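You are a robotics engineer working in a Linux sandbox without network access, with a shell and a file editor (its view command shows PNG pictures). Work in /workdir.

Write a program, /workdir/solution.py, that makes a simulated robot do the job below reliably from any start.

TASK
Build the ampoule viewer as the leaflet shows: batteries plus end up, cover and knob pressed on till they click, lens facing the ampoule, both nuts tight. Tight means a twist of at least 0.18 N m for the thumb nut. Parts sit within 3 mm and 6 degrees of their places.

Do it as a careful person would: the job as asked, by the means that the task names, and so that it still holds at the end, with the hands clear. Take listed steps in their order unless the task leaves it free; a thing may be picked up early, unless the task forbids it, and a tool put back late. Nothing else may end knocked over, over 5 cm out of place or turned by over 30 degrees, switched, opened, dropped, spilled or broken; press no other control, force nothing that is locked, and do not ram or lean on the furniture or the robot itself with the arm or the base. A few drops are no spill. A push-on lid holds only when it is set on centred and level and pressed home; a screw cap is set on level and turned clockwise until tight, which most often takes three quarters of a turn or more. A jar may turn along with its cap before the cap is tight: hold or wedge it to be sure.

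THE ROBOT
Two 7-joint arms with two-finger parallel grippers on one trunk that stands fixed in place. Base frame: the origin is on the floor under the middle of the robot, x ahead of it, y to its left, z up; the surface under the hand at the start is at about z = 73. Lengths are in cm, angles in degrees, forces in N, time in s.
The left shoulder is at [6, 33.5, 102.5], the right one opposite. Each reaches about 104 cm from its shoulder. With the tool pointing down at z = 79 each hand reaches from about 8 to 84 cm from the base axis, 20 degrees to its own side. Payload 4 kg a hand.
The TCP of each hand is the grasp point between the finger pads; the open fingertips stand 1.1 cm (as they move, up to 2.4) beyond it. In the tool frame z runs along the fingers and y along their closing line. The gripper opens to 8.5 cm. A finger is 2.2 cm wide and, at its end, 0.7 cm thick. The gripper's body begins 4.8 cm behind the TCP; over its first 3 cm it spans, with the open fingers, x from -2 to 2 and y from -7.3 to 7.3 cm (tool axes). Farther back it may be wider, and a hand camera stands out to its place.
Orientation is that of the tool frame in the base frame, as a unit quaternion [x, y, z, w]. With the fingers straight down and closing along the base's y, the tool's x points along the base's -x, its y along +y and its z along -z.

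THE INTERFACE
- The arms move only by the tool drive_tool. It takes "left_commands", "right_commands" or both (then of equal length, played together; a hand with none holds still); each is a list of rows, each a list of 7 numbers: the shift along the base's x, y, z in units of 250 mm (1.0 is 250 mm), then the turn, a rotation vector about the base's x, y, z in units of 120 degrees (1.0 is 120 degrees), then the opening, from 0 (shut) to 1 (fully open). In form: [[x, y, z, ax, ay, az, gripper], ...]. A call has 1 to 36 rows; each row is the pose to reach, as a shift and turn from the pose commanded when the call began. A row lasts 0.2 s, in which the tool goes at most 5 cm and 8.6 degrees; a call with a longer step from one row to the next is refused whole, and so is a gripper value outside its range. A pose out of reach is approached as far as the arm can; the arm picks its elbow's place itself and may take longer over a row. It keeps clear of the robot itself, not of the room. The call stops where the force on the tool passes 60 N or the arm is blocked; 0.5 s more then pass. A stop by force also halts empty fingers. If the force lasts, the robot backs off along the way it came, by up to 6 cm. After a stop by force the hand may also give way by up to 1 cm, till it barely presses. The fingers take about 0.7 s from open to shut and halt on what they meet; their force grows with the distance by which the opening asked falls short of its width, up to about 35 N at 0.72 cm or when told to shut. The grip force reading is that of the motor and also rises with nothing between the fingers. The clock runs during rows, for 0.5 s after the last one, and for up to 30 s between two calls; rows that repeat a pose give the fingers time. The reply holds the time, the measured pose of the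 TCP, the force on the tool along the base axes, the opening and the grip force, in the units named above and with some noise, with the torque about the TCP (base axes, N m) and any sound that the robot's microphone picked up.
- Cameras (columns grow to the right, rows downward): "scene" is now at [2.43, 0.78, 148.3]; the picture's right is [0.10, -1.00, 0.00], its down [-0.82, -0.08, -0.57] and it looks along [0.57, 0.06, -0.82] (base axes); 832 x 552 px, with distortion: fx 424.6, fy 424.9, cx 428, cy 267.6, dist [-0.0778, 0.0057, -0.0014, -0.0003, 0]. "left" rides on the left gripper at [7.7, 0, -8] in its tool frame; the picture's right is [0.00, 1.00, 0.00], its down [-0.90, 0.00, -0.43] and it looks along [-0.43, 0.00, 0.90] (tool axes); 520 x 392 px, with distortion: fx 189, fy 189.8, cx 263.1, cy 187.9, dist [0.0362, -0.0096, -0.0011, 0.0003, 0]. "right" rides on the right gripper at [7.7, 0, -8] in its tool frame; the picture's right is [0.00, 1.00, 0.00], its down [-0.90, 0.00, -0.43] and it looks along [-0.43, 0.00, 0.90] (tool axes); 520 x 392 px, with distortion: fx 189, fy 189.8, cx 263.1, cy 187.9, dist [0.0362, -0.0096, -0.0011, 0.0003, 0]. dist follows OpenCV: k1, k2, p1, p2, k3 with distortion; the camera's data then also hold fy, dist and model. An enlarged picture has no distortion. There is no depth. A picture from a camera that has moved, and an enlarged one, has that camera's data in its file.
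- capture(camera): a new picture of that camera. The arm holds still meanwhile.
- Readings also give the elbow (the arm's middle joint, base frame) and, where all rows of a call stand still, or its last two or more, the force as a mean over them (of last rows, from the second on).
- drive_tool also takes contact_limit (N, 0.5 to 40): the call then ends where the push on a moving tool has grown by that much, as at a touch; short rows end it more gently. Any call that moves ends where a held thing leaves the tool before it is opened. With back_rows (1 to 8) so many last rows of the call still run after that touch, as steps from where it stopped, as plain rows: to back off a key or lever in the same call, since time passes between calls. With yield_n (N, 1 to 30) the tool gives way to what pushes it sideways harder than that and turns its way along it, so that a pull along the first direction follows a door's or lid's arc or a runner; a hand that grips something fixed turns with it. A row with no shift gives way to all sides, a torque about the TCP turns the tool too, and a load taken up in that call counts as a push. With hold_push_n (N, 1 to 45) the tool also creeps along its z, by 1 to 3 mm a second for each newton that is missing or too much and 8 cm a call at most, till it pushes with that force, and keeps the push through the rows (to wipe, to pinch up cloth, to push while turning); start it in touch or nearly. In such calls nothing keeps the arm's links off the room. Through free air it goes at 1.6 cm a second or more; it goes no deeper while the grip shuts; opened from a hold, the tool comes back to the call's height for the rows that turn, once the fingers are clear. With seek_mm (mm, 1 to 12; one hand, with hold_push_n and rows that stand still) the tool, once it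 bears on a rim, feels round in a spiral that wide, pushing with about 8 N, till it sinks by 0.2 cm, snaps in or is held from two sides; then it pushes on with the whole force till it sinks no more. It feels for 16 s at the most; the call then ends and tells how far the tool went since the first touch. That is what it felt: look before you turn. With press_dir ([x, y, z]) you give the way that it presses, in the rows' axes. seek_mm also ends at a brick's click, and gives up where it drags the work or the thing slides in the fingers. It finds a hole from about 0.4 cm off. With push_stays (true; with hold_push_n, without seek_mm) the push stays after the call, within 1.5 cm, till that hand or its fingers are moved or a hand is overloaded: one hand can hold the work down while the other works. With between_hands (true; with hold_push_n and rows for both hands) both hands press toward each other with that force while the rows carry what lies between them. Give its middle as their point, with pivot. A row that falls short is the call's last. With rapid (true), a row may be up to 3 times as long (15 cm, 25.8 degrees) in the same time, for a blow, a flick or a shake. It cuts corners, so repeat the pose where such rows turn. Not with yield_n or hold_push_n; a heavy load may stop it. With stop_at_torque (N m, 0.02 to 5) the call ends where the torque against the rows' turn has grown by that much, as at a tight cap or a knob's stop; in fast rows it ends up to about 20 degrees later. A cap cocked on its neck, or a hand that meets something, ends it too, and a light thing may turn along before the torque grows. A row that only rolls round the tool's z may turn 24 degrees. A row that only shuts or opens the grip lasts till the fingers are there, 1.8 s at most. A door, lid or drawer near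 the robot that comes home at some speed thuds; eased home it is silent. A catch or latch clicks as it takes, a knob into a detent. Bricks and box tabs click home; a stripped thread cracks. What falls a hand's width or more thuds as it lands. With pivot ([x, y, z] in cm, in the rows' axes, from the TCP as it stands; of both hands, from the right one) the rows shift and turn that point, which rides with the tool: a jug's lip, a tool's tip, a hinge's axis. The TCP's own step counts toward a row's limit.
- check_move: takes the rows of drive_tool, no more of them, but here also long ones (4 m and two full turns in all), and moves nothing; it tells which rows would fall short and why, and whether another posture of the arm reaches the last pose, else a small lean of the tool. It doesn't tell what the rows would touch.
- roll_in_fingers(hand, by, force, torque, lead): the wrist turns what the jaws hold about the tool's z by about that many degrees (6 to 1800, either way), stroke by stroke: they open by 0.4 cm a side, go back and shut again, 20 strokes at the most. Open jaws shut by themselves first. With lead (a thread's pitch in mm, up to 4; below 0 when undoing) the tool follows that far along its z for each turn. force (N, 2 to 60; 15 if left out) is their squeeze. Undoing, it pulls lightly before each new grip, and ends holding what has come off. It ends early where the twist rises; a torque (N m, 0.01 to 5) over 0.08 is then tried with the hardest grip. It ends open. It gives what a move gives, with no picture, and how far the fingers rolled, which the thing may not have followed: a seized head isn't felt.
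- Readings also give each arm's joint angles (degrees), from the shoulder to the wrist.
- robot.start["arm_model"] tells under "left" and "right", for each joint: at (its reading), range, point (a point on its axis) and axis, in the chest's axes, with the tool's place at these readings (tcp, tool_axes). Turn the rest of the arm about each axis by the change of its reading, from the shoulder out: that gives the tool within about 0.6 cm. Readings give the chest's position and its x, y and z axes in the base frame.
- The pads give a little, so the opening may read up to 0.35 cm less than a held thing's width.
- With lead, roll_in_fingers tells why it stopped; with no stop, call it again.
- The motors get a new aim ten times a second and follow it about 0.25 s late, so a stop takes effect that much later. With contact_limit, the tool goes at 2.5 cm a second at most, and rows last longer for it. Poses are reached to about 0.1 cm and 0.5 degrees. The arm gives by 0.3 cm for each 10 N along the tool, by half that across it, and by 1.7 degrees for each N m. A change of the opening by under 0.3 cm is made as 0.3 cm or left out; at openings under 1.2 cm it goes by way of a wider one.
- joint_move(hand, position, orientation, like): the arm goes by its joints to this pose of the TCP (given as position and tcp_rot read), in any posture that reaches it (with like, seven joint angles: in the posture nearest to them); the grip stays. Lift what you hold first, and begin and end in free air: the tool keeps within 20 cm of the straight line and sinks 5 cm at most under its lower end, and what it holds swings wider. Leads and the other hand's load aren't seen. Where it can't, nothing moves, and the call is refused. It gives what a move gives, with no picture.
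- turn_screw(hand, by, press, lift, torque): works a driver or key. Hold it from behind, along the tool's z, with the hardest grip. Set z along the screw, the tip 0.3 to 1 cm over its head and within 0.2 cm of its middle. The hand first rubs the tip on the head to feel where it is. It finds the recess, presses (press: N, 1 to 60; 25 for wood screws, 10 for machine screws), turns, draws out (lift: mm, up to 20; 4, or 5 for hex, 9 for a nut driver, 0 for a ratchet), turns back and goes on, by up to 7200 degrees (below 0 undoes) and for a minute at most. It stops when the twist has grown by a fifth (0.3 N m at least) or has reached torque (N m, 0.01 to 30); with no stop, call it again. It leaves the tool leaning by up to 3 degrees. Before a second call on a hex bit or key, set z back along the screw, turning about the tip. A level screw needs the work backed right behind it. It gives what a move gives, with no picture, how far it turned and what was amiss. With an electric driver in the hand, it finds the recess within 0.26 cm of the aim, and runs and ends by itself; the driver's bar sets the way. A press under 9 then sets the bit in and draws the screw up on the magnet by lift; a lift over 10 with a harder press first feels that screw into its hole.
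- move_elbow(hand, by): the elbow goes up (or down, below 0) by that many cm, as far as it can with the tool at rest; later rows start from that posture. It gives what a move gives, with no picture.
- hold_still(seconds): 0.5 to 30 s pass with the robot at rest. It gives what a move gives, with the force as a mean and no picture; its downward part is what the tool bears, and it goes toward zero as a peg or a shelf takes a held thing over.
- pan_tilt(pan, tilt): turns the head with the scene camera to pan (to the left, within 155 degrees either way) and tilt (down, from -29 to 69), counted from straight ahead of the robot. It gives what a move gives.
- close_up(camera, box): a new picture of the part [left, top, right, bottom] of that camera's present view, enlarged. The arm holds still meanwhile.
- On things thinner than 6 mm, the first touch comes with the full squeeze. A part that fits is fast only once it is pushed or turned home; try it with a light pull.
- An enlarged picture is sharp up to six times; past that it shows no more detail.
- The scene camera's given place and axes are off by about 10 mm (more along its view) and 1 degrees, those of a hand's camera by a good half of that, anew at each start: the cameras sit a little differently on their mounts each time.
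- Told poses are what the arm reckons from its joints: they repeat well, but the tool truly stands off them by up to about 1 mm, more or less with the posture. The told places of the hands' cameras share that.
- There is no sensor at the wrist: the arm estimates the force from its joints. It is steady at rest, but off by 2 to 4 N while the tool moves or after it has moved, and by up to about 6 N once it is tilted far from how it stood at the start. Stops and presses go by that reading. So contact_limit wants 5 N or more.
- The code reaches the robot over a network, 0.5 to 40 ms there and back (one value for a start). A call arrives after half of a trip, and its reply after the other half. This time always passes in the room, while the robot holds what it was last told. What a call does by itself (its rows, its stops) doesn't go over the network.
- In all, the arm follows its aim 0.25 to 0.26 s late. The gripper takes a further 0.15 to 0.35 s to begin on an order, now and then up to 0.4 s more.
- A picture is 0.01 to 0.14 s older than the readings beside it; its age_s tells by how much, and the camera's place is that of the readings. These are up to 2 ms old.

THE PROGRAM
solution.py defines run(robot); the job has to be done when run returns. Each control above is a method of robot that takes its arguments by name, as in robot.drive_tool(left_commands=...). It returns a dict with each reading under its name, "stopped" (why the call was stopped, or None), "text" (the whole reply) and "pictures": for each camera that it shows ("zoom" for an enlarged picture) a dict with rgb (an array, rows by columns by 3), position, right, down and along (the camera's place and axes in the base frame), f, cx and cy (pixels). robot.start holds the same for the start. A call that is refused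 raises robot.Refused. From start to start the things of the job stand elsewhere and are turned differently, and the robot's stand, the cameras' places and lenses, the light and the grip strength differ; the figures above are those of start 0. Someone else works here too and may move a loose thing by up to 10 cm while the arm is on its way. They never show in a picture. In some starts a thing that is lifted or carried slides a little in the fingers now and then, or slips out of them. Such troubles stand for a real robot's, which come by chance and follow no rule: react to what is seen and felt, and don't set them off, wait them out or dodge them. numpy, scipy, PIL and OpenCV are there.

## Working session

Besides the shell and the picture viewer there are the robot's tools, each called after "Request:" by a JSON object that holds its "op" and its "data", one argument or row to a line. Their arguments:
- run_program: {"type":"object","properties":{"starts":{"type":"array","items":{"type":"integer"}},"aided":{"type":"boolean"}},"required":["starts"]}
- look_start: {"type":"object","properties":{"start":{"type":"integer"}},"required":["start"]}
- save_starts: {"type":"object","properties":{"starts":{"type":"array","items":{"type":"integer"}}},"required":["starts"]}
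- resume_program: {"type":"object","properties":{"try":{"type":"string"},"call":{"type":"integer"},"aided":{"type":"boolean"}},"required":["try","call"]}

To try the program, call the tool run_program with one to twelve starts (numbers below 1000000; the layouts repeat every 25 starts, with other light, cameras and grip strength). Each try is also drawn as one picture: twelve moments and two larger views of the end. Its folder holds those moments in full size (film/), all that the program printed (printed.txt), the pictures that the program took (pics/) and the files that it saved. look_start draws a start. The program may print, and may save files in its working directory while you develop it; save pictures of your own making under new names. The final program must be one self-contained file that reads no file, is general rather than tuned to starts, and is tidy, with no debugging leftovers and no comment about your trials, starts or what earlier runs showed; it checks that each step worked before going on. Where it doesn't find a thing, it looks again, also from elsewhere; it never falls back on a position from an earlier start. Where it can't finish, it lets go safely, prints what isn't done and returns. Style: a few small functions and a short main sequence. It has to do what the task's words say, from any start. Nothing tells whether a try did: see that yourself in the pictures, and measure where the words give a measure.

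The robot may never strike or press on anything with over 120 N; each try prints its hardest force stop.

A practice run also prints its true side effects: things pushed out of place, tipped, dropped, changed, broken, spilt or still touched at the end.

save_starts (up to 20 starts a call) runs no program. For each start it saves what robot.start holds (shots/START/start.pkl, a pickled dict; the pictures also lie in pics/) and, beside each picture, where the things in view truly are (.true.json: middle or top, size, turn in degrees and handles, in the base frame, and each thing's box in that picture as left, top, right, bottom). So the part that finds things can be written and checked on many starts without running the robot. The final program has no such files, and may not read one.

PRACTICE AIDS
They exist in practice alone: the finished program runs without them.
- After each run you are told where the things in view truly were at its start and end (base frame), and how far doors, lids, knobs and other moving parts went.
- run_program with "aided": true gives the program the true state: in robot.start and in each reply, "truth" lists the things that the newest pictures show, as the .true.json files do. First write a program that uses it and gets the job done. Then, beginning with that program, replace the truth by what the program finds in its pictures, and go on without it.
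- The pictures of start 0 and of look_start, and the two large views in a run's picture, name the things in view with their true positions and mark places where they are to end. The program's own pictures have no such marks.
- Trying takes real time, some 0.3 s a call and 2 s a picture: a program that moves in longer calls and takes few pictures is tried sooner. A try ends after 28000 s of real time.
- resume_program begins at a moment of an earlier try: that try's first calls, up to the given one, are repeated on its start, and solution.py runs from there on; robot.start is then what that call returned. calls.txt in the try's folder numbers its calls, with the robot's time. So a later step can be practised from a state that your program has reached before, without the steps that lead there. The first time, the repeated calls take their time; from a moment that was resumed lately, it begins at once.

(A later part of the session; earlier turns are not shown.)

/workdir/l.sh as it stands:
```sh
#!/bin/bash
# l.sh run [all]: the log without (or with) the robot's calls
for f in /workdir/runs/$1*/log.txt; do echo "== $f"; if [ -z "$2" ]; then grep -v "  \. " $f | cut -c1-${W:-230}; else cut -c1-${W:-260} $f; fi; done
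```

```bash
cd /workdir; W=200 ./l.sh 016 | grep -E "==|TROUBLE|stuck|SLID|real time|Error|sweep"
```

```text
== /workdir/runs/016_start25/log.txt
[393] real time 1539.451 cpu 86.862
== /workdir/runs/016_start27/log.txt
[36] TROUBLE the left arm was held up on its way
[53] TROUBLE the left arm was held up on its way
[88] TROUBLE the left arm was held up on its way
[131]   stuck at (-0.06 0.05 1.65 | -0.1 0.4 0.1)
[141]   stuck at (-0.05 -0.06 1.60 | -0.3 -0.1 -0.1)
[151]   stuck at (-0.01 0.06 1.85 | 0.4 0.2 0.0)
[161] TROUBLE the left arm was held up on its way
[169]   stuck at (-0.03 0.01 1.51 | 0.1 0.1 -0.0)
[364] hold ampoule firm (0.04 -0.01 0.00 | -0.0 -0.1 -0.2) slid (-0.40 -0.04 0.24 | -0.0 4.2 -0.4) [0.65 0.75] SLID
[400] hold bar firm (-0.03 0.00 0.03 | -0.1 -0.6 -0.2) slid (-0.01 -0.01 0.27 | -0.1 0.1 0.1) [0.78 0.92] SLID
[466] real time 1830.576 cpu 184.861
== /workdir/runs/016_start28/log.txt
[119] hold black panel firm (-0.04 0.02 0.00 | -0.2 -0.1 0.1) slid (-0.06 0.02 0.14 | 0.0 -4.0 0.0) [0.87 0.95] SLID
[139] hold white panel firm (-0.00 0.03 0.00 | 0.1 -0.0 -0.1) slid (-0.04 0.04 0.31 | -0.1 -6.8 -1.5) [0.55 0.75] SLID
[146]   stuck at (0.04 0.02 10.21 | 0.1 -0.0 0.3)
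[157]   stuck at (-0.00 -0.08 10.18 | 0.1 0.1 -0.3)
[168]   stuck at (-0.05 0.06 10.07 | 0.1 0.1 -0.1)
[179]   stuck at (-0.03 -0.01 9.99 | 0.2 0.3 0.0)
[190]   stuck at (-0.10 0.01 9.88 | -0.1 0.4 0.2)
[221]   stuck at (-0.04 0.03 10.22 | 0.2 0.3 0.3)
[232]   stuck at (0.01 -0.03 10.23 | 0.1 -0.2 -0.1)
[243]   stuck at (-0.05 0.05 10.08 | 0.1 0.4 -0.1)
[254]   stuck at (0.07 0.02 10.14 | -0.1 -0.3 0.3)
[274]   stuck at (0.05 0.13 10.04 | -0.2 0.2 0.3)
[285]   stuck at (0.01 0.07 9.93 | 0.4 0.1 0.3)
[296]   stuck at (0.06 0.04 10.05 | 0.0 0.2 0.3)
[298] TROUBLE the white panel does not go home
[318] TROUBLE the white panel is not where it was seen
[336] sweep white panel 74.725 -2.571 []
[338] sweep white panel 74.725 -34.571 []
[341] sweep white panel 74.725 29.429 []
[344] sweep white panel 44.725 -2.571 []
[346] sweep white panel 44.725 -34.571 []
[349] sweep white panel 44.725 29.429 []
[352] sweep white panel 74.725 -2.571 [('(69.36 -6.78 73.80 | 91.4 -0.0 0.0)', 0.34)]
[354] sweep white panel 74.725 -34.571 []
[357] sweep white panel 74.725 29.429 []
[360] sweep white panel 44.725 -2.571 []
[362] sweep white panel 44.725 -34.571 []
[365] sweep white panel 44.725 29.429 []
[365] TROUBLE no white panel is to be seen
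[383] sweep white panel 74.725 -2.571 []
[385] sweep white panel 74.725 -34.571 []
[388] sweep white panel 74.725 29.429 []
[391] sweep white panel 44.725 -2.571 []
[393] sweep white panel 44.725 -34.571 []
[396] sweep white panel 44.725 29.429 []
[399] sweep white panel 74.725 -2.571 []
[401] sweep white panel 74.725 -34.571 []
[404] sweep white panel 74.725 29.429 []
[407] sweep white panel 44.725 -2.571 []
[409] sweep white panel 44.725 -34.571 []
[412] sweep white panel 44.725 29.429 []
[412] TROUBLE no white panel is to be seen
[430] sweep white panel 74.725 -2.571 []
[432] sweep white panel 74.725 -34.571 []
[435] sweep white panel 74.725 29.429 []
[438] sweep white panel 44.725 -2.571 []
[440] sweep white panel 44.725 -34.571 []
[443] sweep white panel 44.725 29.429 []
[446] sweep white panel 74.725 -2.571 [('(69.40 -6.40 73.80 | 91.2 0.0 0.0)', 0.33)]
[448] sweep white panel 74.725 -34.571 []
[451] sweep white panel 74.725 29.429 []
[454] sweep white panel 44.725 -2.571 []
[456] sweep white panel 44.725 -34.571 []
[459] sweep white panel 44.725 29.429 []
[459] TROUBLE no white panel is to be seen
[463] real time 1425.361 cpu 258.34
== /workdir/runs/016_start30/log.txt
[32] TROUBLE the stalk is not where it was seen
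[56]   stuck at (0.03 -0.01 0.31 | 0.0 0.0 0.0)
[67]   stuck at (0.03 -0.09 0.27 | 0.1 0.1 -0.1)
[78]   stuck at (-0.02 0.05 0.26 | 0.1 0.1 -0.1)
[89]   stuck at (-0.03 0.01 0.25 | -0.0 -0.0 -0.0)
[100]   stuck at (0.05 0.03 0.24 | 0.0 0.0 0.0)
[111]   stuck at (0.03 -0.05 0.28 | 0.2 -0.3 -0.1)
[122]   stuck at (-0.01 -0.06 0.28 | -0.2 0.1 -0.2)
[133]   stuck at (-0.10 -0.09 0.24 | 0.2 -0.2 0.2)
[137] hold post firm (-0.03 0.01 0.00 | 0.1 0.0 0.4) slid (-0.16 0.02 0.29 | 0.1 0.8 0.5) [0.6  0.71] SLID
[173] hold post firm (0.03 0.02 0.00 | 0.2 -0.0 0.0) slid (0.06 0.02 0.10 | 0.3 -0.4 0.0) [0.64 0.73] SLID
[331] hold stalk firm (0.10 0.03 -0.00 | -0.2 -0.1 0.4) slid (0.44 -0.06 -0.30 | 0.4 -5.0 -1.1) [0.45 0.54] SLID
[339] hold stalk firm (-0.11 0.05 0.00 | -0.1 0.0 0.4) slid (-0.98 0.03 1.04 | 0.0 15.1 0.6) [0.58 0.72] SLID
[348] hold stalk firm (-0.00 0.00 -0.00 | 0.0 -0.0 -0.1) slid (0.36 0.00 -0.49 | -0.2 2.1 0.6) [0.72 0.86] SLID
[359] TROUBLE the cup is not where it was seen
[452] TROUBLE the right arm was held up on its way
[526] real time 1825.1 cpu 139.828
== /workdir/runs/016_start31/log.txt
[176] hold knob firm (-0.02 -0.00 -0.00 | -0.0 -0.3 -0.0) slid (-0.30 0.00 0.06 | 0.0 5.7 0.1) [0.81 0.9 ] SLID
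[342] real time 1387.99 cpu 83.195
== /workdir/runs/016_start32/log.txt
[120]   stuck at (0.01 -0.05 0.23 | -0.2 -0.2 -0.3)
[156] TROUBLE the fingers missed the battery
[167] TROUBLE the battery is not where it was seen
[185] sweep battery 74.705 -2.457 []
[187] sweep battery 74.705 -34.457 [('(73.91 -51.65 73.00 | 0.0 0.0 -0.0)', 0.45)]
[189] TROUBLE the battery is not where it was seen
[207] sweep battery 74.705 -2.457 []
[209] sweep battery 74.705 -34.457 [('(73.90 -51.68 73.00 | 0.0 -0.0 0.0)', 0.45)]
[211] TROUBLE the battery is not where it was seen
[229] sweep battery 74.705 -2.457 []
[231] sweep battery 74.705 -34.457 [('(73.87 -51.72 73.00 | 0.0 -0.0 0.0)', 0.46)]
[233] TROUBLE the battery is not where it was seen
[237] real time 872.279 cpu 204.982
```

```bash
cd /workdir; W=330 ./l.sh 016_start28 all | awk -F'[][]' '$2>=100 && $2<=175'
```

```text
[100] SEATED post (-0.02 -0.03 0.06 | 0.3 -0.0 0.0) rate 0.674
[100] plan black panel right cost 5.656 w 0.3 (70.35 6.85 84.74 | -87.5 30.0 -180.0) (63.72 2.05 85.53 | -90.0 30.0 180.0)
[101]   . drive l  24r t 219.1 [26.0, 70.02, 103.94] F [0.9, -0.8, 0.8] w 3.04 0.1 j7 140.6 
[102]   . drive r  28r t 225.2 [66.43, 6.71, 90.84] F [1.8, -1.9, 1.0] w 1.76 0.0 j7 -96.6 
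[103] inspect black panel (70.31 7.73 73.80 | 92.5 0.0 -0.0) -> (70.41 7.32 73.80 | 93.1 1.5 -1.3) 0.705 [0.7, 0.71]
[104]   . drive r  5r t 227.4 [70.28, 6.8, 88.29] F [1.4, -1.1, -0.7] w 1.76 0.0 j7 -98.3 
[105]   . drive r {'contact_limit': 8} 7r t 229.3 [70.17, 6.9, 84.81] F [1.9, -1.7, -0.9] w 1.76 0.0 j7 -95.7 
[106]   . drive r  4r t 231.0 [70.17, 6.8, 84.83] F [1.1, -0.9, 0.3] w 0.29 23.4 j7 -96.1 
[106] gripped black panel -0.01 23.4 (0.01 -0.06 0.02 | 0.3 -0.3 0.0)
[107]   . drive r  5r t 232.5 [70.19, 6.86, 87.84] F [-0.6, 0.2, -2.1] w 0.29 23.9 j7 -98.2 
[108]   . drive r  14r t 236.0 [59.27, 2.13, 99.38] F [0.0, -3.6, -0.1] w 0.29 24.1 j7 -95.9 
[109] hold black panel firm (-0.03 0.04 0.00 | -0.1 -0.1 -0.0) slid (-0.02 0.04 -0.03 | 0.0 -2.0 -0.0) [0.91 0.94] 
[111] seat black panel (-0.01 -0.02 -0.10 | -0.3 -0.0 -0.0) [0.47, 0.44]
[112]   . drive r  8r t 238.7 [63.81, 2.1, 97.96] F [0.2, -2.3, -0.9] w 0.29 24.3 j7 -97.0 
[112]   aim error (0.05 -0.03 12.44 | -0.1 -0.2 -0.1)
[113]   . drive r  3r t 239.8 [63.86, 2.03, 97.19] F [1.9, -0.4, -0.6] w 0.29 24.1 j7 -96.3 
[113]   aim error (-0.02 -0.08 11.67 | -0.1 -0.2 -0.1)
[114]   . drive r  2r t 240.7 [63.83, 2.06, 96.64] F [1.3, -1.7, -0.9] w 0.29 23.8 j7 -96.2 
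[114]   aim error (0.01 0.05 11.12 | -0.2 -0.1 0.4)
[115]   . drive r {'contact_limit': 8} 7r t 242.6 [63.92, 2.08, 96.27] F [0.4, -2.1, 5.3] w 0.29 24.0 j7 -95.1 
[116]   . drive r {'contact_limit': 8} 20r t 243.7 [63.85, 1.94, 96.14] F [-0.3, -2.7, -0.9] w 0.29 23.7 j7 -95.3 stopped in row 3 (right hand): the force on the tool changed by as much as was asked; the commanded pose now lies on the row's line, as far along as the tool got
[116] stopped black panel (-0.18 -0.06 10.62 | 0.4 0.2 -0.1)
[117]   . drive r  3r t 244.8 [63.82, 2.04, 97.81] F [-0.2, -2.8, -0.2] w 0.29 24.0 j7 -97.5 
[118]   . drive r  7r t 246.7 [59.28, 2.11, 99.48] F [0.5, -1.7, -0.1] w 0.29 24.0 j7 -96.2 
[119] hold black panel firm (-0.04 0.02 0.00 | -0.2 -0.1 0.1) slid (-0.06 0.02 0.14 | 0.0 -4.0 0.0) [0.87 0.95] SLID
[121] seat black panel (-0.03 -0.02 -0.12 | -0.3 0.0 -0.0) [0.45, 0.42]
[122]   . drive r  8r t 249.4 [63.79, 1.97, 97.91] F [0.5, 0.4, -0.1] w 0.29 23.5 j7 -100.2 
[122]   aim error (0.01 -0.07 12.32 | 0.2 -0.1 -0.0)
[123]   . drive r  2r t 250.3 [63.73, 1.96, 97.27] F [1.4, -0.1, -1.4] w 0.29 23.7 j7 -99.7 
[123]   aim error (0.03 -0.01 11.69 | 0.2 -0.2 -0.0)
[124]   . drive r  2r t 251.2 [63.67, 1.99, 96.74] F [1.2, -1.1, -0.2] w 0.29 24.1 j7 -100.1 
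[124]   aim error (-0.06 0.05 11.14 | -0.3 0.4 0.0)
[125]   . drive r {'contact_limit': 8} 7r t 253.1 [63.69, 2.04, 95.84] F [0.3, 0.8, -0.4] w 0.29 24.1 j7 -99.0 
[126]   . drive r {'contact_limit': 8} 19r t 257.4 [63.72, 2.04, 86.52] F [1.5, 0.7, -0.4] w 0.29 24.1 j7 -92.8 
[127]   . drive r {'contact_limit': 8} 11r t 260.5 [63.78, 2.0, 85.65] F [-0.2, -0.2, 0.2] w 0.29 23.7 j7 -92.0 stopped in row 11 (right hand): the force on the tool changed by as much as was asked; the commanded pose now lies on the row's line, as far along as the tool got
[127] stopped black panel (0.07 -0.07 0.07 | -0.3 -0.2 -0.1)
[128]   . drive r  4r t 262.2 [63.68, 1.99, 85.61] F [1.9, -1.3, 0.0] w 1.28 0.0 j7 -92.4 
[129]   . drive r  5r t 263.7 [63.67, 1.99, 90.11] F [1.5, -0.1, -1.5] w 1.28 0.1 j7 -95.5 
[130] SEATED black panel (-0.00 0.04 0.01 | 0.4 -0.0 -0.2) rate 0.885
[130] plan white panel right cost 2.518 w 0.3 (71.26 -5.97 84.65 | 96.0 -20.0 180.0) (63.73 -8.59 85.45 | 90.0 -20.0 -180.0)
[131]   . drive r  24r t 269.1 [66.93, -5.27, 92.79] F [-0.9, -0.1, -0.1] w 1.8 0.2 j7 54.9 
[132]   . drive r  6r t 270.8 [67.38, -6.42, 90.71] F [0.9, 1.8, 1.2] w 1.8 0.1 j7 76.1 
[133] inspect white panel (71.21 -5.45 73.80 | 96.0 -0.0 -0.0) -> (71.22 -5.43 73.80 | 93.0 -0.2 0.2) 0.409 [0.41, 0.35]
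[134]   . drive r  5r t 273.0 [71.33, -5.77, 88.26] F [0.7, -0.2, -1.6] w 1.8 0.0 j7 75.0 
[135]   . drive r {'contact_limit': 8} 8r t 275.1 [71.37, -5.96, 84.67] F [0.8, -0.7, -0.1] w 1.8 0.1 j7 75.8 
[136]   . drive r  4r t 277.0 [71.36, -5.96, 84.67] F [0.2, -0.4, 0.6] w 0.29 23.8 j7 75.9 
[136] gripped white panel -0.01 23.8 (0.07 0.01 -0.02 | -0.2 -0.2 -0.1)
[137]   . drive r  5r t 278.5 [71.4, -5.96, 87.65] F [0.5, -0.3, -0.5] w 0.29 24.1 j7 75.1 
[138]   . drive r  14r t 281.8 [59.35, -8.56, 99.33] F [1.1, 0.3, -0.5] w 0.29 24.1 j7 69.6 
[139] hold white panel firm (-0.00 0.03 0.00 | 0.1 -0.0 -0.1) slid (-0.04 0.04 0.31 | -0.1 -6.8 -1.5) [0.55 0.75] SLID
[141] seat white panel (0.11 -0.02 -0.06 | 0.2 -0.0 0.0) [0.33, 0.66]
[142]   . drive r  8r t 284.4 [63.69, -8.78, 98.09] F [0.4, -1.4, 0.4] w 0.29 23.7 j7 74.9 
[142]   aim error (0.05 -0.03 12.34 | -0.2 -0.1 0.2)
[143]   . drive r  2r t 285.3 [63.81, -8.68, 97.49] F [1.8, -0.7, -0.4] w 0.29 23.9 j7 75.3 
[143]   aim error (-0.05 -0.01 11.74 | 0.4 -0.1 -0.3)
[144]   . drive r  2r t 286.2 [63.74, -8.8, 96.82] F [1.1, -0.7, -0.2] w 0.29 24.1 j7 75.4 
[144]   aim error (0.07 -0.00 11.07 | -0.0 -0.1 0.1)
[145]   . drive r {'contact_limit': 8} 6r t 287.9 [63.7, -8.8, 96.03] F [-0.6, -0.8, 1.6] w 0.29 23.9 j7 75.8 
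[146]   . drive r {'contact_limit': 8} 19r t 289.0 [63.71, -8.78, 95.95] F [1.9, -1.7, -0.8] w 0.29 24.4 j7 76.0 stopped in row 3 (right hand): the force on the tool changed by as much as was asked; the commanded pose now lies on the row's line, as far along as the tool got
[146]   stuck at (0.04 0.02 10.21 | 0.1 -0.0 0.3)
[147]   . drive r {'contact_limit': 12} 36r t 290.5 [63.76, -8.8, 95.89] F [-1.4, -1.6, 1.1] w 0.29 24.3 j7 76.4 stopped in row 5 (right hand): the force on the tool changed by as much as was asked; the commanded pose now lies on the row's line, as far along as the tool got
[147] stopped white panel (0.01 0.06 10.15 | 0.2 0.3 0.3)
[148]   . drive r  4r t 291.8 [63.75, -8.77, 98.05] F [-1.4, -0.2, -0.4] w 0.29 23.9 j7 75.3 
[149]   . drive r  7r t 293.7 [59.23, -8.7, 99.66] F [1.4, 0.2, 0.2] w 0.29 23.6 j7 73.8 
[150] hold white panel firm (-0.03 0.00 0.00 | -0.1 -0.0 -0.1) slid (-0.02 0.01 0.07 | 0.0 -1.8 -0.0) [0.86 0.87] 
[152] seat white panel (0.08 -0.02 -0.05 | 0.1 -0.0 0.0) [0.22, 0.81]
[153]   . drive r  8r t 296.4 [63.9, -8.73, 98.09] F [1.1, -1.4, -1.0] w 0.29 24.1 j7 74.9 
[153]   aim error (-0.01 0.02 12.36 | 0.1 0.1 -0.2)
[154]   . drive r  2r t 297.3 [63.83, -8.72, 97.48] F [0.6, -0.5, -0.5] w 0.29 24.1 j7 75.3 
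[154]   aim error (-0.01 0.06 11.75 | 0.2 0.1 0.4)
[155]   . drive r  2r t 298.2 [63.8, -8.69, 96.93] F [1.7, 0.3, 0.3] w 0.29 24.2 j7 74.7 
[155]   aim error (0.03 -0.11 11.19 | -0.2 -0.3 -0.3)
[156]   . drive r {'contact_limit': 8} 7r t 300.1 [63.82, -8.71, 95.94] F [0.0, 0.0, 1.0] w 0.29 23.8 j7 75.1 
[157]   . drive r {'contact_limit': 8} 19r t 301.3 [63.82, -8.73, 95.91] F [-1.2, -0.9, 0.3] w 0.29 24.1 j7 75.6 stopped in row 3 (right hand): the force on the tool changed by as much as was asked; the commanded pose now lies on the row's line, as far along as the tool got
[157]   stuck at (-0.00 -0.08 10.18 | 0.1 0.1 -0.3)
[158]   . drive r {'contact_limit': 12} 36r t 302.8 [63.87, -8.72, 95.86] F [1.2, -0.9, 1.3] w 0.29 23.7 j7 75.9 stopped in row 5 (right hand): the force on the tool changed by as much as was asked; the commanded pose now lies on the row's line, as far along as the tool got
[158] stopped white panel (-0.06 -0.01 10.13 | 0.2 0.3 -0.2)
[159]   . drive r  4r t 304.1 [63.86, -8.72, 97.96] F [2.0, -1.1, -1.5] w 0.29 24.0 j7 74.3 
[160]   . drive r  7r t 306.0 [59.27, -8.65, 99.7] F [1.1, 0.3, -1.4] w 0.29 24.0 j7 74.2 
[161] hold white panel firm (-0.02 0.00 -0.00 | -0.0 -0.0 -0.0) slid (-0.02 0.00 0.07 | 0.0 -1.4 -0.0) [0.84 0.84] 
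[163] seat white panel (0.07 0.00 -0.03 | 0.1 -0.0 0.0) [0.18, 0.85]
[164]   . drive r  8r t 308.5 [63.67, -8.74, 98.17] F [0.6, 1.5, -1.2] w 0.29 24.0 j7 74.6 
[164]   aim error (0.01 0.01 12.41 | -0.3 0.2 -0.0)
[165]   . drive r  3r t 309.6 [63.65, -8.67, 97.47] F [1.8, -2.1, -1.9] w 0.29 24.0 j7 74.9 
[165]   aim error (0.03 -0.01 11.70 | 0.2 -0.2 0.0)
[166]   . drive r  2r t 310.5 [63.65, -8.68, 96.96] F [-0.8, 0.0, -0.8] w 0.29 23.9 j7 75.1 
[166]   aim error (0.00 -0.02 11.19 | -0.0 -0.0 -0.1)
[167]   . drive r {'contact_limit': 8} 7r t 312.4 [63.68, -8.66, 95.9] F [0.6, -1.2, -0.3] w 0.29 23.5 j7 75.5 
[168]   . drive r {'contact_limit': 8} 19r t 313.6 [63.74, -8.65, 95.83] F [1.7, 0.0, -1.6] w 0.29 24.1 j7 75.5 stopped in row 3 (right hand): the force on the tool changed by as much as was asked; the commanded pose now lies on the row's line, as far along as the tool got
[168]   stuck at (-0.05 0.06 10.07 | 0.1 0.1 -0.1)
[169]   . drive r {'contact_limit': 12} 36r t 315.1 [63.71, -8.64, 95.78] F [-1.0, -0.7, -2.0] w 0.29 24.3 j7 75.8 stopped in row 5 (right hand): the force on the tool changed by as much as was asked; the commanded pose now lies on the row's line, as far along as the tool got
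[169] stopped white panel (-0.10 0.08 10.02 | 0.2 0.3 0.2)
[170]   . drive r  4r t 316.4 [63.68, -8.7, 98.06] F [1.7, -0.9, -0.6] w 0.29 23.7 j7 74.6 
[171]   . drive r  7r t 318.3 [59.26, -8.62, 99.67] F [0.6, -1.7, -1.1] w 0.29 23.6 j7 74.1 
[172] hold white panel firm (0.01 0.00 0.00 | 0.0 -0.0 -0.0) slid (-0.07 0.00 0.06 | 0.1 -1.1 -0.1) [0.82 0.83] 
[174] seat white panel (0.08 -0.02 -0.04 | 0.1 -0.0 0.0) [0.17, 0.83]
[175]   . drive r  8r t 320.9 [63.69, -8.76, 98.12] F [1.3, -0.6, -1.8] w 0.29 24.1 j7 74.5 
[175]   aim error (-0.01 -0.01 12.37 | -0.1 -0.0 0.1)
```

```bash
cd /workdir; ls runs/016_start28 | grep jpg | sed -n '14,36p' | tr '\n' ' '; python3 m.py 3 1 016_start28:k133,k139,k1410,k1411,k150,k1520,k1521,k161,k172; cat m.py
```

```text
k100_seated_post.jpg k103_inspect_black_panel.jpg k109_hold_black_panel.jpg k1110_seat_black_panel.jpg k1111_seat_black_panel.jpg k119_hold_black_panel.jpg k1210_seat_black_panel.jpg k1211_seat_black_panel.jpg k130_seated_black_panel.jpg k133_inspect_white_panel.jpg k139_hold_white_panel.jpg k1410_seat_white_panel.jpg k1411_seat_white_panel.jpg k150_hold_white_panel.jpg k1520_seat_white_panel.jpg k1521_seat_white_panel.jpg k161_hold_white_panel.jpg k1630_seat_white_panel.jpg k1631_seat_white_panel.jpg k172_hold_white_panel.jpg k1740_seat_white_panel.jpg k1741_seat_white_panel.jpg k183_hold_white_panel.jpg ['k133_inspect_white_panel.jpg', 'k139_hold_white_panel.jpg', 'k1410_seat_white_panel.jpg', 'k1411_seat_white_panel.jpg', 'k150_hold_white_panel.jpg', 'k1520_seat_white_panel.jpg', 'k1521_seat_white_panel.jpg', 'k161_hold_white_panel.jpg', 'k172_hold_white_panel.jpg']
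import sys,glob,cv2,numpy as np,os
# usage: m.py cols scale run:pattern ...   montage of kept overlays (kNNN) or pictures (pNNN)
cols=int(sys.argv[1]);sc=float(sys.argv[2]);fs=[]
for a in sys.argv[3:]:
    r,ps=a.split(':');d=glob.glob('/workdir/runs/'+r)[0]
    for p in ps.split(','):
        fs+=sorted(glob.glob(f'{d}/pics/{p[1:]}*.png') if p[0]=='p' else glob.glob(f'{d}/film/{p[1:]}*') if p[0]=='f' else glob.glob(f'{d}/{p}*.jpg'))
ims=[cv2.resize(cv2.imread(f),(int(520*sc),int(392*sc)),interpolation=cv2.INTER_AREA) for f in fs];h,w=ims[0].shape[:2]
M=np.zeros((h*((len(ims)+cols-1)//cols),w*cols,3),np.uint8)
for k,i in enumerate(ims): M[k//cols*h:k//cols*h+h,k%cols*w:k%cols*w+w]=i
if os.path.exists('/workdir/m1.png'): os.remove('/workdir/m1.png')
cv2.imwrite('/workdir/m1.png',M);print([f.split('/')[-1] for f in fs])
```

View /workdir/m1.png

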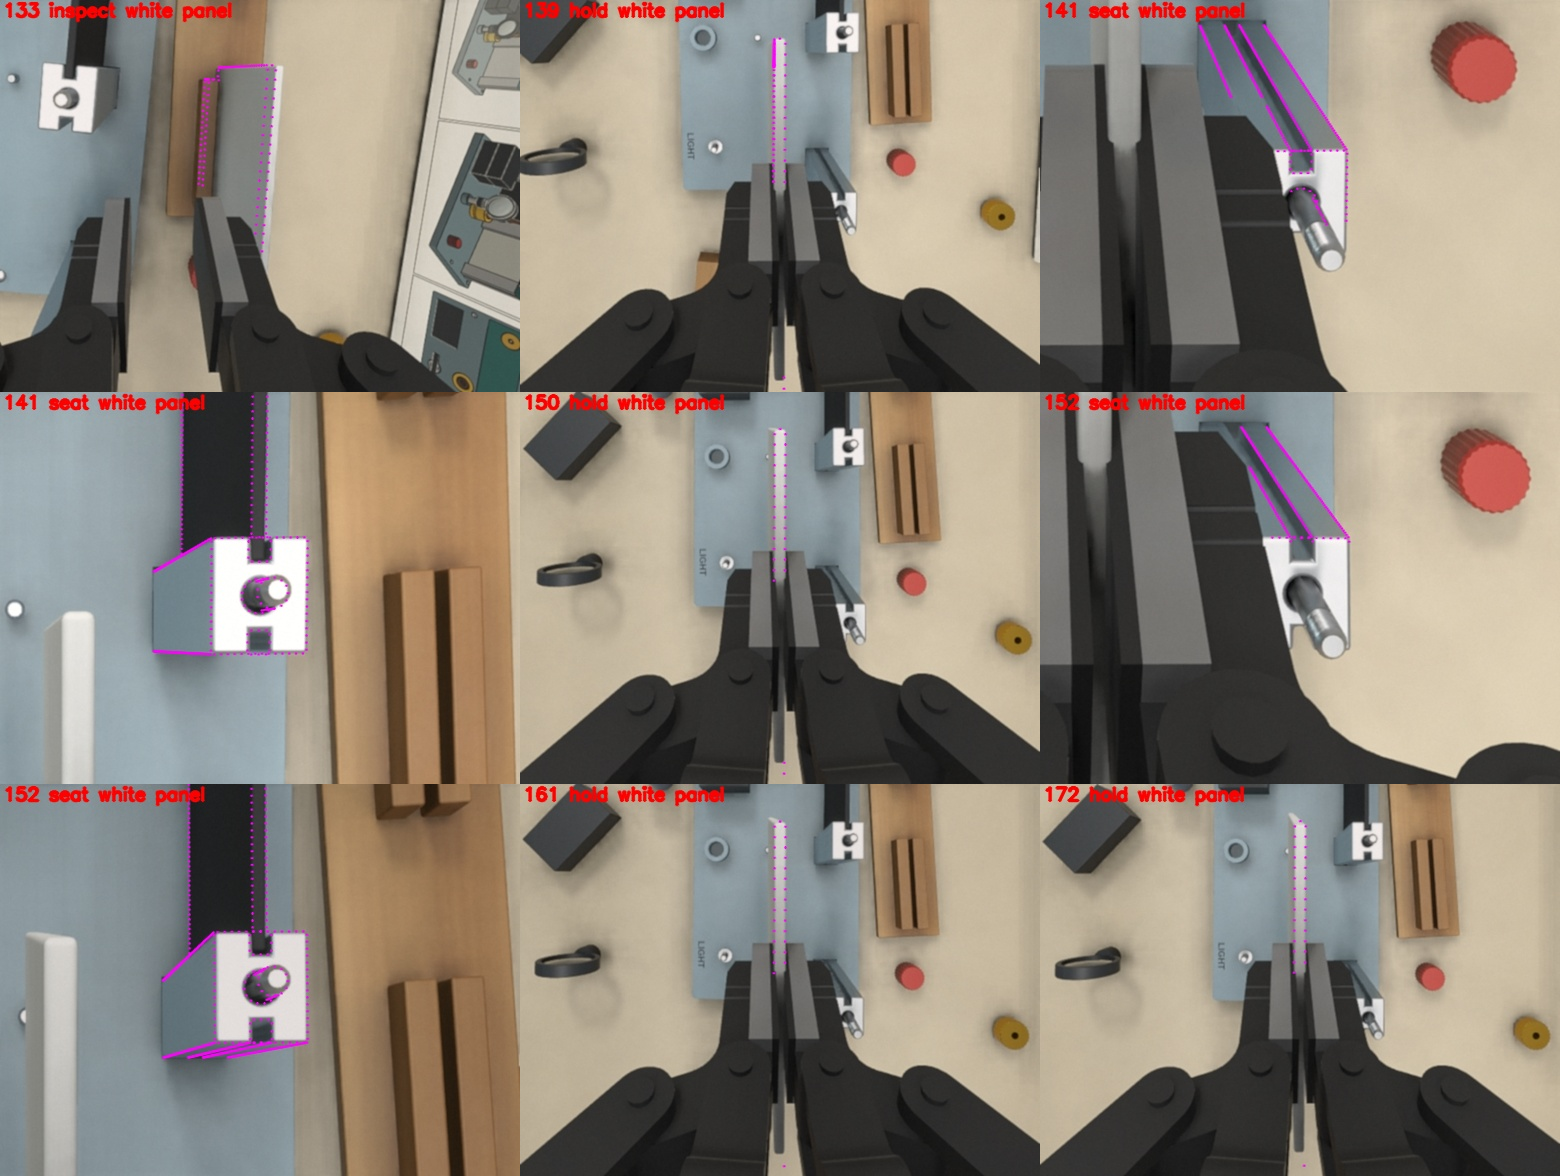

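```bash
cd /workdir; W=200 ./l.sh 016_start30 | grep -v "aim error" | awk -F'[][]' '($2>=22 && $2<=150) || ($2>=320 && $2<=365)' | cut -c1-180 | grep -v survey; W=300 ./l.sh 016_start30 all | awk -F'[][]' '($2>=448 && $2<=456)' | cut -c1-280
```

```text
[30] plan stalk right cost 0.128 w 1.2 (47.30 -6.58 79.15 | 150.0 -0.0 -180.0) (30.88 2.41 77.55 | 135.0 0.0 180.0)
[32] inspect stalk (47.30 -6.58 74.60 | -0.0 0.0 -0.0) -> (48.01 -6.51 74.60 | -0.0 0.0 0.0) 0.285 [0.14, 0.28, 0.2, 0.18]
[32] TROUBLE the stalk is not where it was seen
[41] plan post left cost 2.56 w 1.98 (49.75 30.31 85.00 | -66.8 -10.0 -180.0) (58.86 -8.35 85.41 | -90.1 -10.0 -179.9)
[43] inspect post (49.84 30.10 73.80 | 113.2 0.0 -0.0) -> (49.74 30.20 73.78 | 113.5 0.0 -0.0) 0.773 [0.77, 0.7, 0.2, 0.31]
[46] gripped post 0.02 24.9 (0.06 0.06 0.00 | 0.2 0.1 0.1)
[49] hold post firm (0.05 0.01 0.00 | 0.2 -0.0 -0.3) slid (0.03 0.02 0.03 | 0.2 -0.0 -0.3) [0.7  0.71] 
[50] seat post (0.01 0.02 0.00 | -0.0 0.0 -0.0) [0.71]
[56]   stuck at (0.03 -0.01 0.31 | 0.0 0.0 0.0)
[57] stopped post (0.03 -0.02 0.31 | 0.0 0.0 0.0)
[60] hold post firm (0.02 -0.00 0.00 | 0.0 -0.1 0.1) slid (-0.02 -0.00 0.20 | 0.1 -0.3 0.1) [0.58 0.61] 
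[61] seat post (-0.01 0.00 0.00 | -0.0 0.0 -0.0) [0.71]
[67]   stuck at (0.03 -0.09 0.27 | 0.1 0.1 -0.1)
[68] stopped post (0.02 -0.06 0.27 | 0.1 0.1 0.0)
[71] hold post firm (0.00 0.00 0.00 | 0.1 0.0 0.1) slid (-0.05 0.00 0.20 | 0.1 -0.0 0.1) [0.58 0.61] 
[72] seat post (-0.00 -0.00 -0.00 | -0.0 0.0 -0.0) [0.72]
[78]   stuck at (-0.02 0.05 0.26 | 0.1 0.1 -0.1)
[79] stopped post (-0.01 0.04 0.26 | 0.1 0.1 -0.1)
[82] hold post firm (-0.01 -0.00 0.00 | -0.0 0.0 -0.1) slid (-0.05 -0.00 0.19 | 0.1 -0.1 -0.1) [0.57 0.62] 
[83] seat post (-0.00 -0.01 -0.00 | -0.0 0.0 -0.0) [0.71]
[89]   stuck at (-0.03 0.01 0.25 | -0.0 -0.0 -0.0)
[90] stopped post (-0.05 0.01 0.25 | -0.0 0.1 0.1)
[93] hold post firm (0.03 -0.01 0.01 | -0.0 0.0 -0.1) slid (-0.06 -0.00 0.19 | 0.1 0.1 -0.0) [0.56 0.62] 
[94] seat post (-0.02 0.01 -0.00 | -0.0 0.0 -0.0) [0.69]
[100]   stuck at (0.05 0.03 0.24 | 0.0 0.0 0.0)
[101] stopped post (0.05 0.01 0.25 | 0.0 0.0 0.0)
[104] hold post firm (0.01 -0.01 0.01 | 0.0 -0.1 -0.1) slid (-0.08 0.00 0.17 | 0.2 0.0 -0.0) [0.61 0.63] 
[105] seat post (0.01 0.00 0.00 | -0.0 0.0 -0.0) [0.71]
[111]   stuck at (0.03 -0.05 0.28 | 0.2 -0.3 -0.1)
[112] stopped post (0.01 -0.04 0.28 | 0.2 -0.2 -0.0)
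[115] hold post firm (0.01 -0.01 0.01 | 0.1 -0.0 -0.1) slid (-0.11 0.01 0.18 | 0.2 0.3 -0.0) [0.63 0.64] 
[116] seat post (-0.01 0.01 0.00 | -0.0 0.0 -0.0) [0.72]
[122]   stuck at (-0.01 -0.06 0.28 | -0.2 0.1 -0.2)
[123] stopped post (-0.04 -0.09 0.28 | -0.2 0.1 -0.3)
[126] hold post firm (0.00 -0.00 0.00 | -0.0 0.0 -0.1) slid (-0.12 0.01 0.16 | 0.2 0.4 0.0) [0.64 0.63] 
[127] seat post (0.01 -0.00 0.00 | -0.0 0.0 -0.0) [0.69]
[133]   stuck at (-0.10 -0.09 0.24 | 0.2 -0.2 0.2)
[134] stopped post (-0.10 -0.09 0.24 | 0.2 -0.2 0.2)
[137] hold post firm (-0.03 0.01 0.00 | 0.1 0.0 0.4) slid (-0.16 0.02 0.29 | 0.1 0.8 0.5) [0.6  0.71] SLID
[138] seat post (-0.01 0.04 -0.00 | -0.0 0.0 -0.0) [0.71]
[144] stopped post (0.10 0.08 -0.08 | 0.2 0.1 -0.1)
[147] SEATED post (0.08 -0.05 0.00 | 0.5 0.2 -0.0) rate 0.622
[147] plan post left cost 1.286 w 1.98 (52.04 24.92 84.83 | -67.4 0.0 -180.0) (58.87 2.42 85.23 | -90.1 -0.0 -179.9)
[149] inspect post (52.04 24.92 73.80 | 112.6 -0.0 -0.0) -> (51.91 25.02 73.78 | 113.2 -0.0 -0.0) 0.715 [0.71, 0.65, 0.28, 0.31]
[320] stopped stalk (-0.03 0.09 1.69 | -0.0 -0.1 0.1)
[323] hold stalk firm (-0.05 0.09 0.01 | -0.6 0.2 2.1) slid (-0.16 0.10 0.09 | -0.6 2.3 2.3) [0.51 0.52] 
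[324] seat stalk (-0.03 -0.02 0.03 | 0.1 -0.0 0.0) [0.38]
[328] stopped stalk (0.02 0.06 1.80 | -0.1 -0.1 0.3)
[331] hold stalk firm (0.10 0.03 -0.00 | -0.2 -0.1 0.4) slid (0.44 -0.06 -0.30 | 0.4 -5.0 -1.1) [0.45 0.54] SLID
[332] seat stalk (-0.06 -0.03 0.07 | 0.1 -0.0 0.0) [0.36]
[336] stopped stalk (0.42 0.17 1.41 | -0.4 -0.3 0.0)
[339] hold stalk firm (-0.11 0.05 0.00 | -0.1 0.0 0.4) slid (-0.98 0.03 1.04 | 0.0 15.1 0.6) [0.58 0.72] SLID
[340] seat stalk (-0.04 -0.02 0.01 | 0.1 -0.0 0.0) [0.41]
[345] stopped stalk (-0.01 0.09 0.90 | -0.3 -0.3 0.0)
[348] hold stalk firm (-0.00 0.00 -0.00 | 0.0 -0.0 -0.1) slid (0.36 0.00 -0.49 | -0.2 2.1 0.6) [0.72 0.86] SLID
[349] seat stalk (-0.02 -0.03 -0.01 | 0.1 0.0 0.0) [0.26]
[354] stopped stalk (0.06 0.01 0.03 | -0.0 -0.1 0.3)
[357] SEATED stalk (-0.02 0.00 -0.02 | 0.0 -0.0 -0.0) rate 0.732
[357] plan cup right cost 3.606 w 3.18 (52.43 -24.48 76.51 | 135.0 10.0 -180.0) (53.43 2.56 78.11 | 149.9 10.1 180.0)
[359] inspect cup (52.63 -24.68 73.00 | -0.0 0.0 -0.0) -> (52.65 -24.66 73.00 | 0.0 0.0 -0.0) 0.0 [0.0]
[359] TROUBLE the cup is not where it was seen
[448]   . drive r  4r t 879.8 [72.24, -22.65, 75.81] F [-0.3, -3.1, -0.1] w 2.56 26.5 j7 71.5 
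[448] gripped nut 0.04 26.5 (0.05 0.03 -0.01 | 0.3 -0.2 -0.0)
[449]   . drive r  5r t 881.3 [72.26, -22.69, 78.86] F [-0.9, -1.1, -0.7] w 2.56 26.4 j7 71.2 
[450]   . drive r  25r t 887.0 [37.02, 2.46, 80.25] F [0.7, -4.0, -1.3] w 2.56 26.9 j7 82.6 
[451] hold nut firm (-0.02 0.03 0.00 | 0.0 0.3 -0.4) slid (-0.01 0.03 -0.02 | 0.0 0.7 -0.5) [0.96 0.95] 
[452]   . drive r  5r t 888.4 [37.02, 2.49, 77.86] F [-0.3, -4.4, 1.8] w 1.6 0.1 j7 82.2 stopped in row 5 (right hand): the held thing left the tool; the commanded pose is now the measured one
[452] TROUBLE the right arm was held up on its way
[454]   . drive r  4r t 890.2 [37.02, 2.47, 77.88] F [-0.3, -4.5, 1.8] w 2.6 0.1 j7 82.2 
[455]   . drive r  5r t 891.7 [37.0, 2.45, 82.38] F [1.6, -2.9, 0.7] w 2.6 0.0 j7 82.3 
[456]   . drive r  27r t 897.7 [26.07, -69.93, 104.01] F [0.8, -2.0, 0.4] w 2.6 0.1 j7 147.2 
```

```bash
cd /workdir; W=300 ./l.sh 016_start27 all | awk -F'[][]' '($2>=33 && $2<=56) || ($2>=86 && $2<=89)|| ($2>=159 && $2<=162)' | grep -v survey| cut -c1-280
```

```text
[33]   . drive l  5r t 91.4 [36.16, 38.21, 88.31] F [0.9, -1.4, -0.3] w 3.44 0.1 j7 69.2 
[34]   . drive l {'contact_limit': 8} 8r t 93.5 [36.02, 38.12, 84.78] F [-0.5, 0.1, 0.5] w 3.44 0.1 j7 68.0 
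[35]   . drive l  4r t 95.2 [36.03, 38.12, 84.76] F [0.0, 0.3, -0.1] w 2.0 22.8 j7 67.8 
[35] gripped post 0.02 22.8 (0.01 -0.06 -0.01 | 0.2 0.1 -0.4)
[36]   . drive l  5r t 96.7 [36.11, 38.08, 87.77] F [-0.8, -0.8, -0.9] w 1.04 0.1 j7 68.5 stopped in row 5 (left hand): the held thing left the tool; the commanded pose is now the measured one
[36] TROUBLE the left arm was held up on its way
[38]   . drive l  4r t 98.4 [36.1, 38.09, 87.77] F [-0.8, -0.8, -0.9] w 2.04 0.1 j7 68.5 
[39]   . drive l  5r t 99.9 [36.08, 38.09, 92.22] F [-0.7, -1.6, -1.5] w 2.04 0.1 j7 69.5 
[40]   . drive l  14r t 103.3 [25.92, 70.07, 104.03] F [0.4, -2.5, -1.8] w 2.04 0.1 j7 135.8 
[47] plan post left cost 1.28 w 1.98 (36.25 37.97 84.83 | -55.0 0.0 -180.0) (58.89 -3.65 85.24 | -90.1 -0.1 180.0)
[48]   . drive l  14r t 132.2 [32.94, 35.67, 90.7] F [-0.2, -0.4, -0.6] w 3.44 0.0 j7 59.2 
[49] inspect post (36.25 37.97 73.80 | 125.0 -0.0 -0.0) -> (36.16 38.09 73.77 | 119.9 -0.0 -0.0) 0.81 [0.81, 0.73, 0.09, 0.3]
[50]   . drive l  5r t 135.0 [36.11, 38.14, 88.27] F [-0.3, -0.7, -1.0] w 3.44 0.1 j7 66.2 
[51]   . drive l {'contact_limit': 8} 7r t 136.9 [36.14, 38.13, 84.84] F [-0.9, -3.1, -1.5] w 3.44 0.1 j7 65.3 
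[52]   . drive l  4r t 138.7 [36.15, 38.13, 84.85] F [-0.8, -3.0, -1.3] w 2.0 23.3 j7 65.3 
[52] gripped post 0.02 23.3 (-0.04 0.01 0.08 | -0.1 0.1 0.1)
[53]   . drive l  5r t 140.3 [36.18, 38.13, 87.86] F [-0.5, -2.6, -2.6] w 1.04 0.1 j7 66.4 stopped in row 5 (left hand): the held thing left the tool; the commanded pose is now the measured one
[53] TROUBLE the left arm was held up on its way
[55]   . drive l  4r t 142.0 [36.17, 38.13, 87.86] F [-0.5, -2.5, -2.5] w 2.04 0.0 j7 66.4 
[56]   . drive l  5r t 143.5 [36.14, 38.1, 92.37] F [-0.3, 0.3, -3.3] w 2.04 0.1 j7 67.8 
[86]   . drive l {'contact_limit': 8} 8r t 215.0 [41.35, 28.19, 84.79] F [0.6, -0.7, -1.0] w 3.44 0.0 j7 43.5 
[87]   . drive l  4r t 216.9 [41.35, 28.19, 84.78] F [0.5, -0.6, -1.0] w 2.0 23.4 j7 43.4 
[87] gripped post 0.02 23.4 (-0.01 0.00 0.01 | -0.2 -0.1 -0.1)
[88]   . drive l  5r t 218.4 [41.31, 28.22, 87.78] F [-1.5, 0.2, -2.6] w 1.04 0.1 j7 45.3 stopped in row 5 (left hand): the held thing left the tool; the commanded pose is now the measured one
[88] TROUBLE the left arm was held up on its way
[159]   . drive l  2r t 360.6 [58.9, 18.3, 100.35] F [0.7, 0.6, 22.7] w 2.48 26.0 j7 142.9 
[159]   aim error (0.09 0.12 15.20 | -0.1 0.0 0.5)
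[160]   . drive l  3r t 361.7 [58.87, 19.02, 98.49] F [-0.3, 7.6, 10.5] w 2.4 24.1 j7 142.2 
[161]   . drive l  2r t 363.4 [58.64, 17.77, 98.62] F [0.7, -1.4, -0.8] w 2.4 23.5 j7 142.8 
[161] TROUBLE the left arm was held up on its way
```

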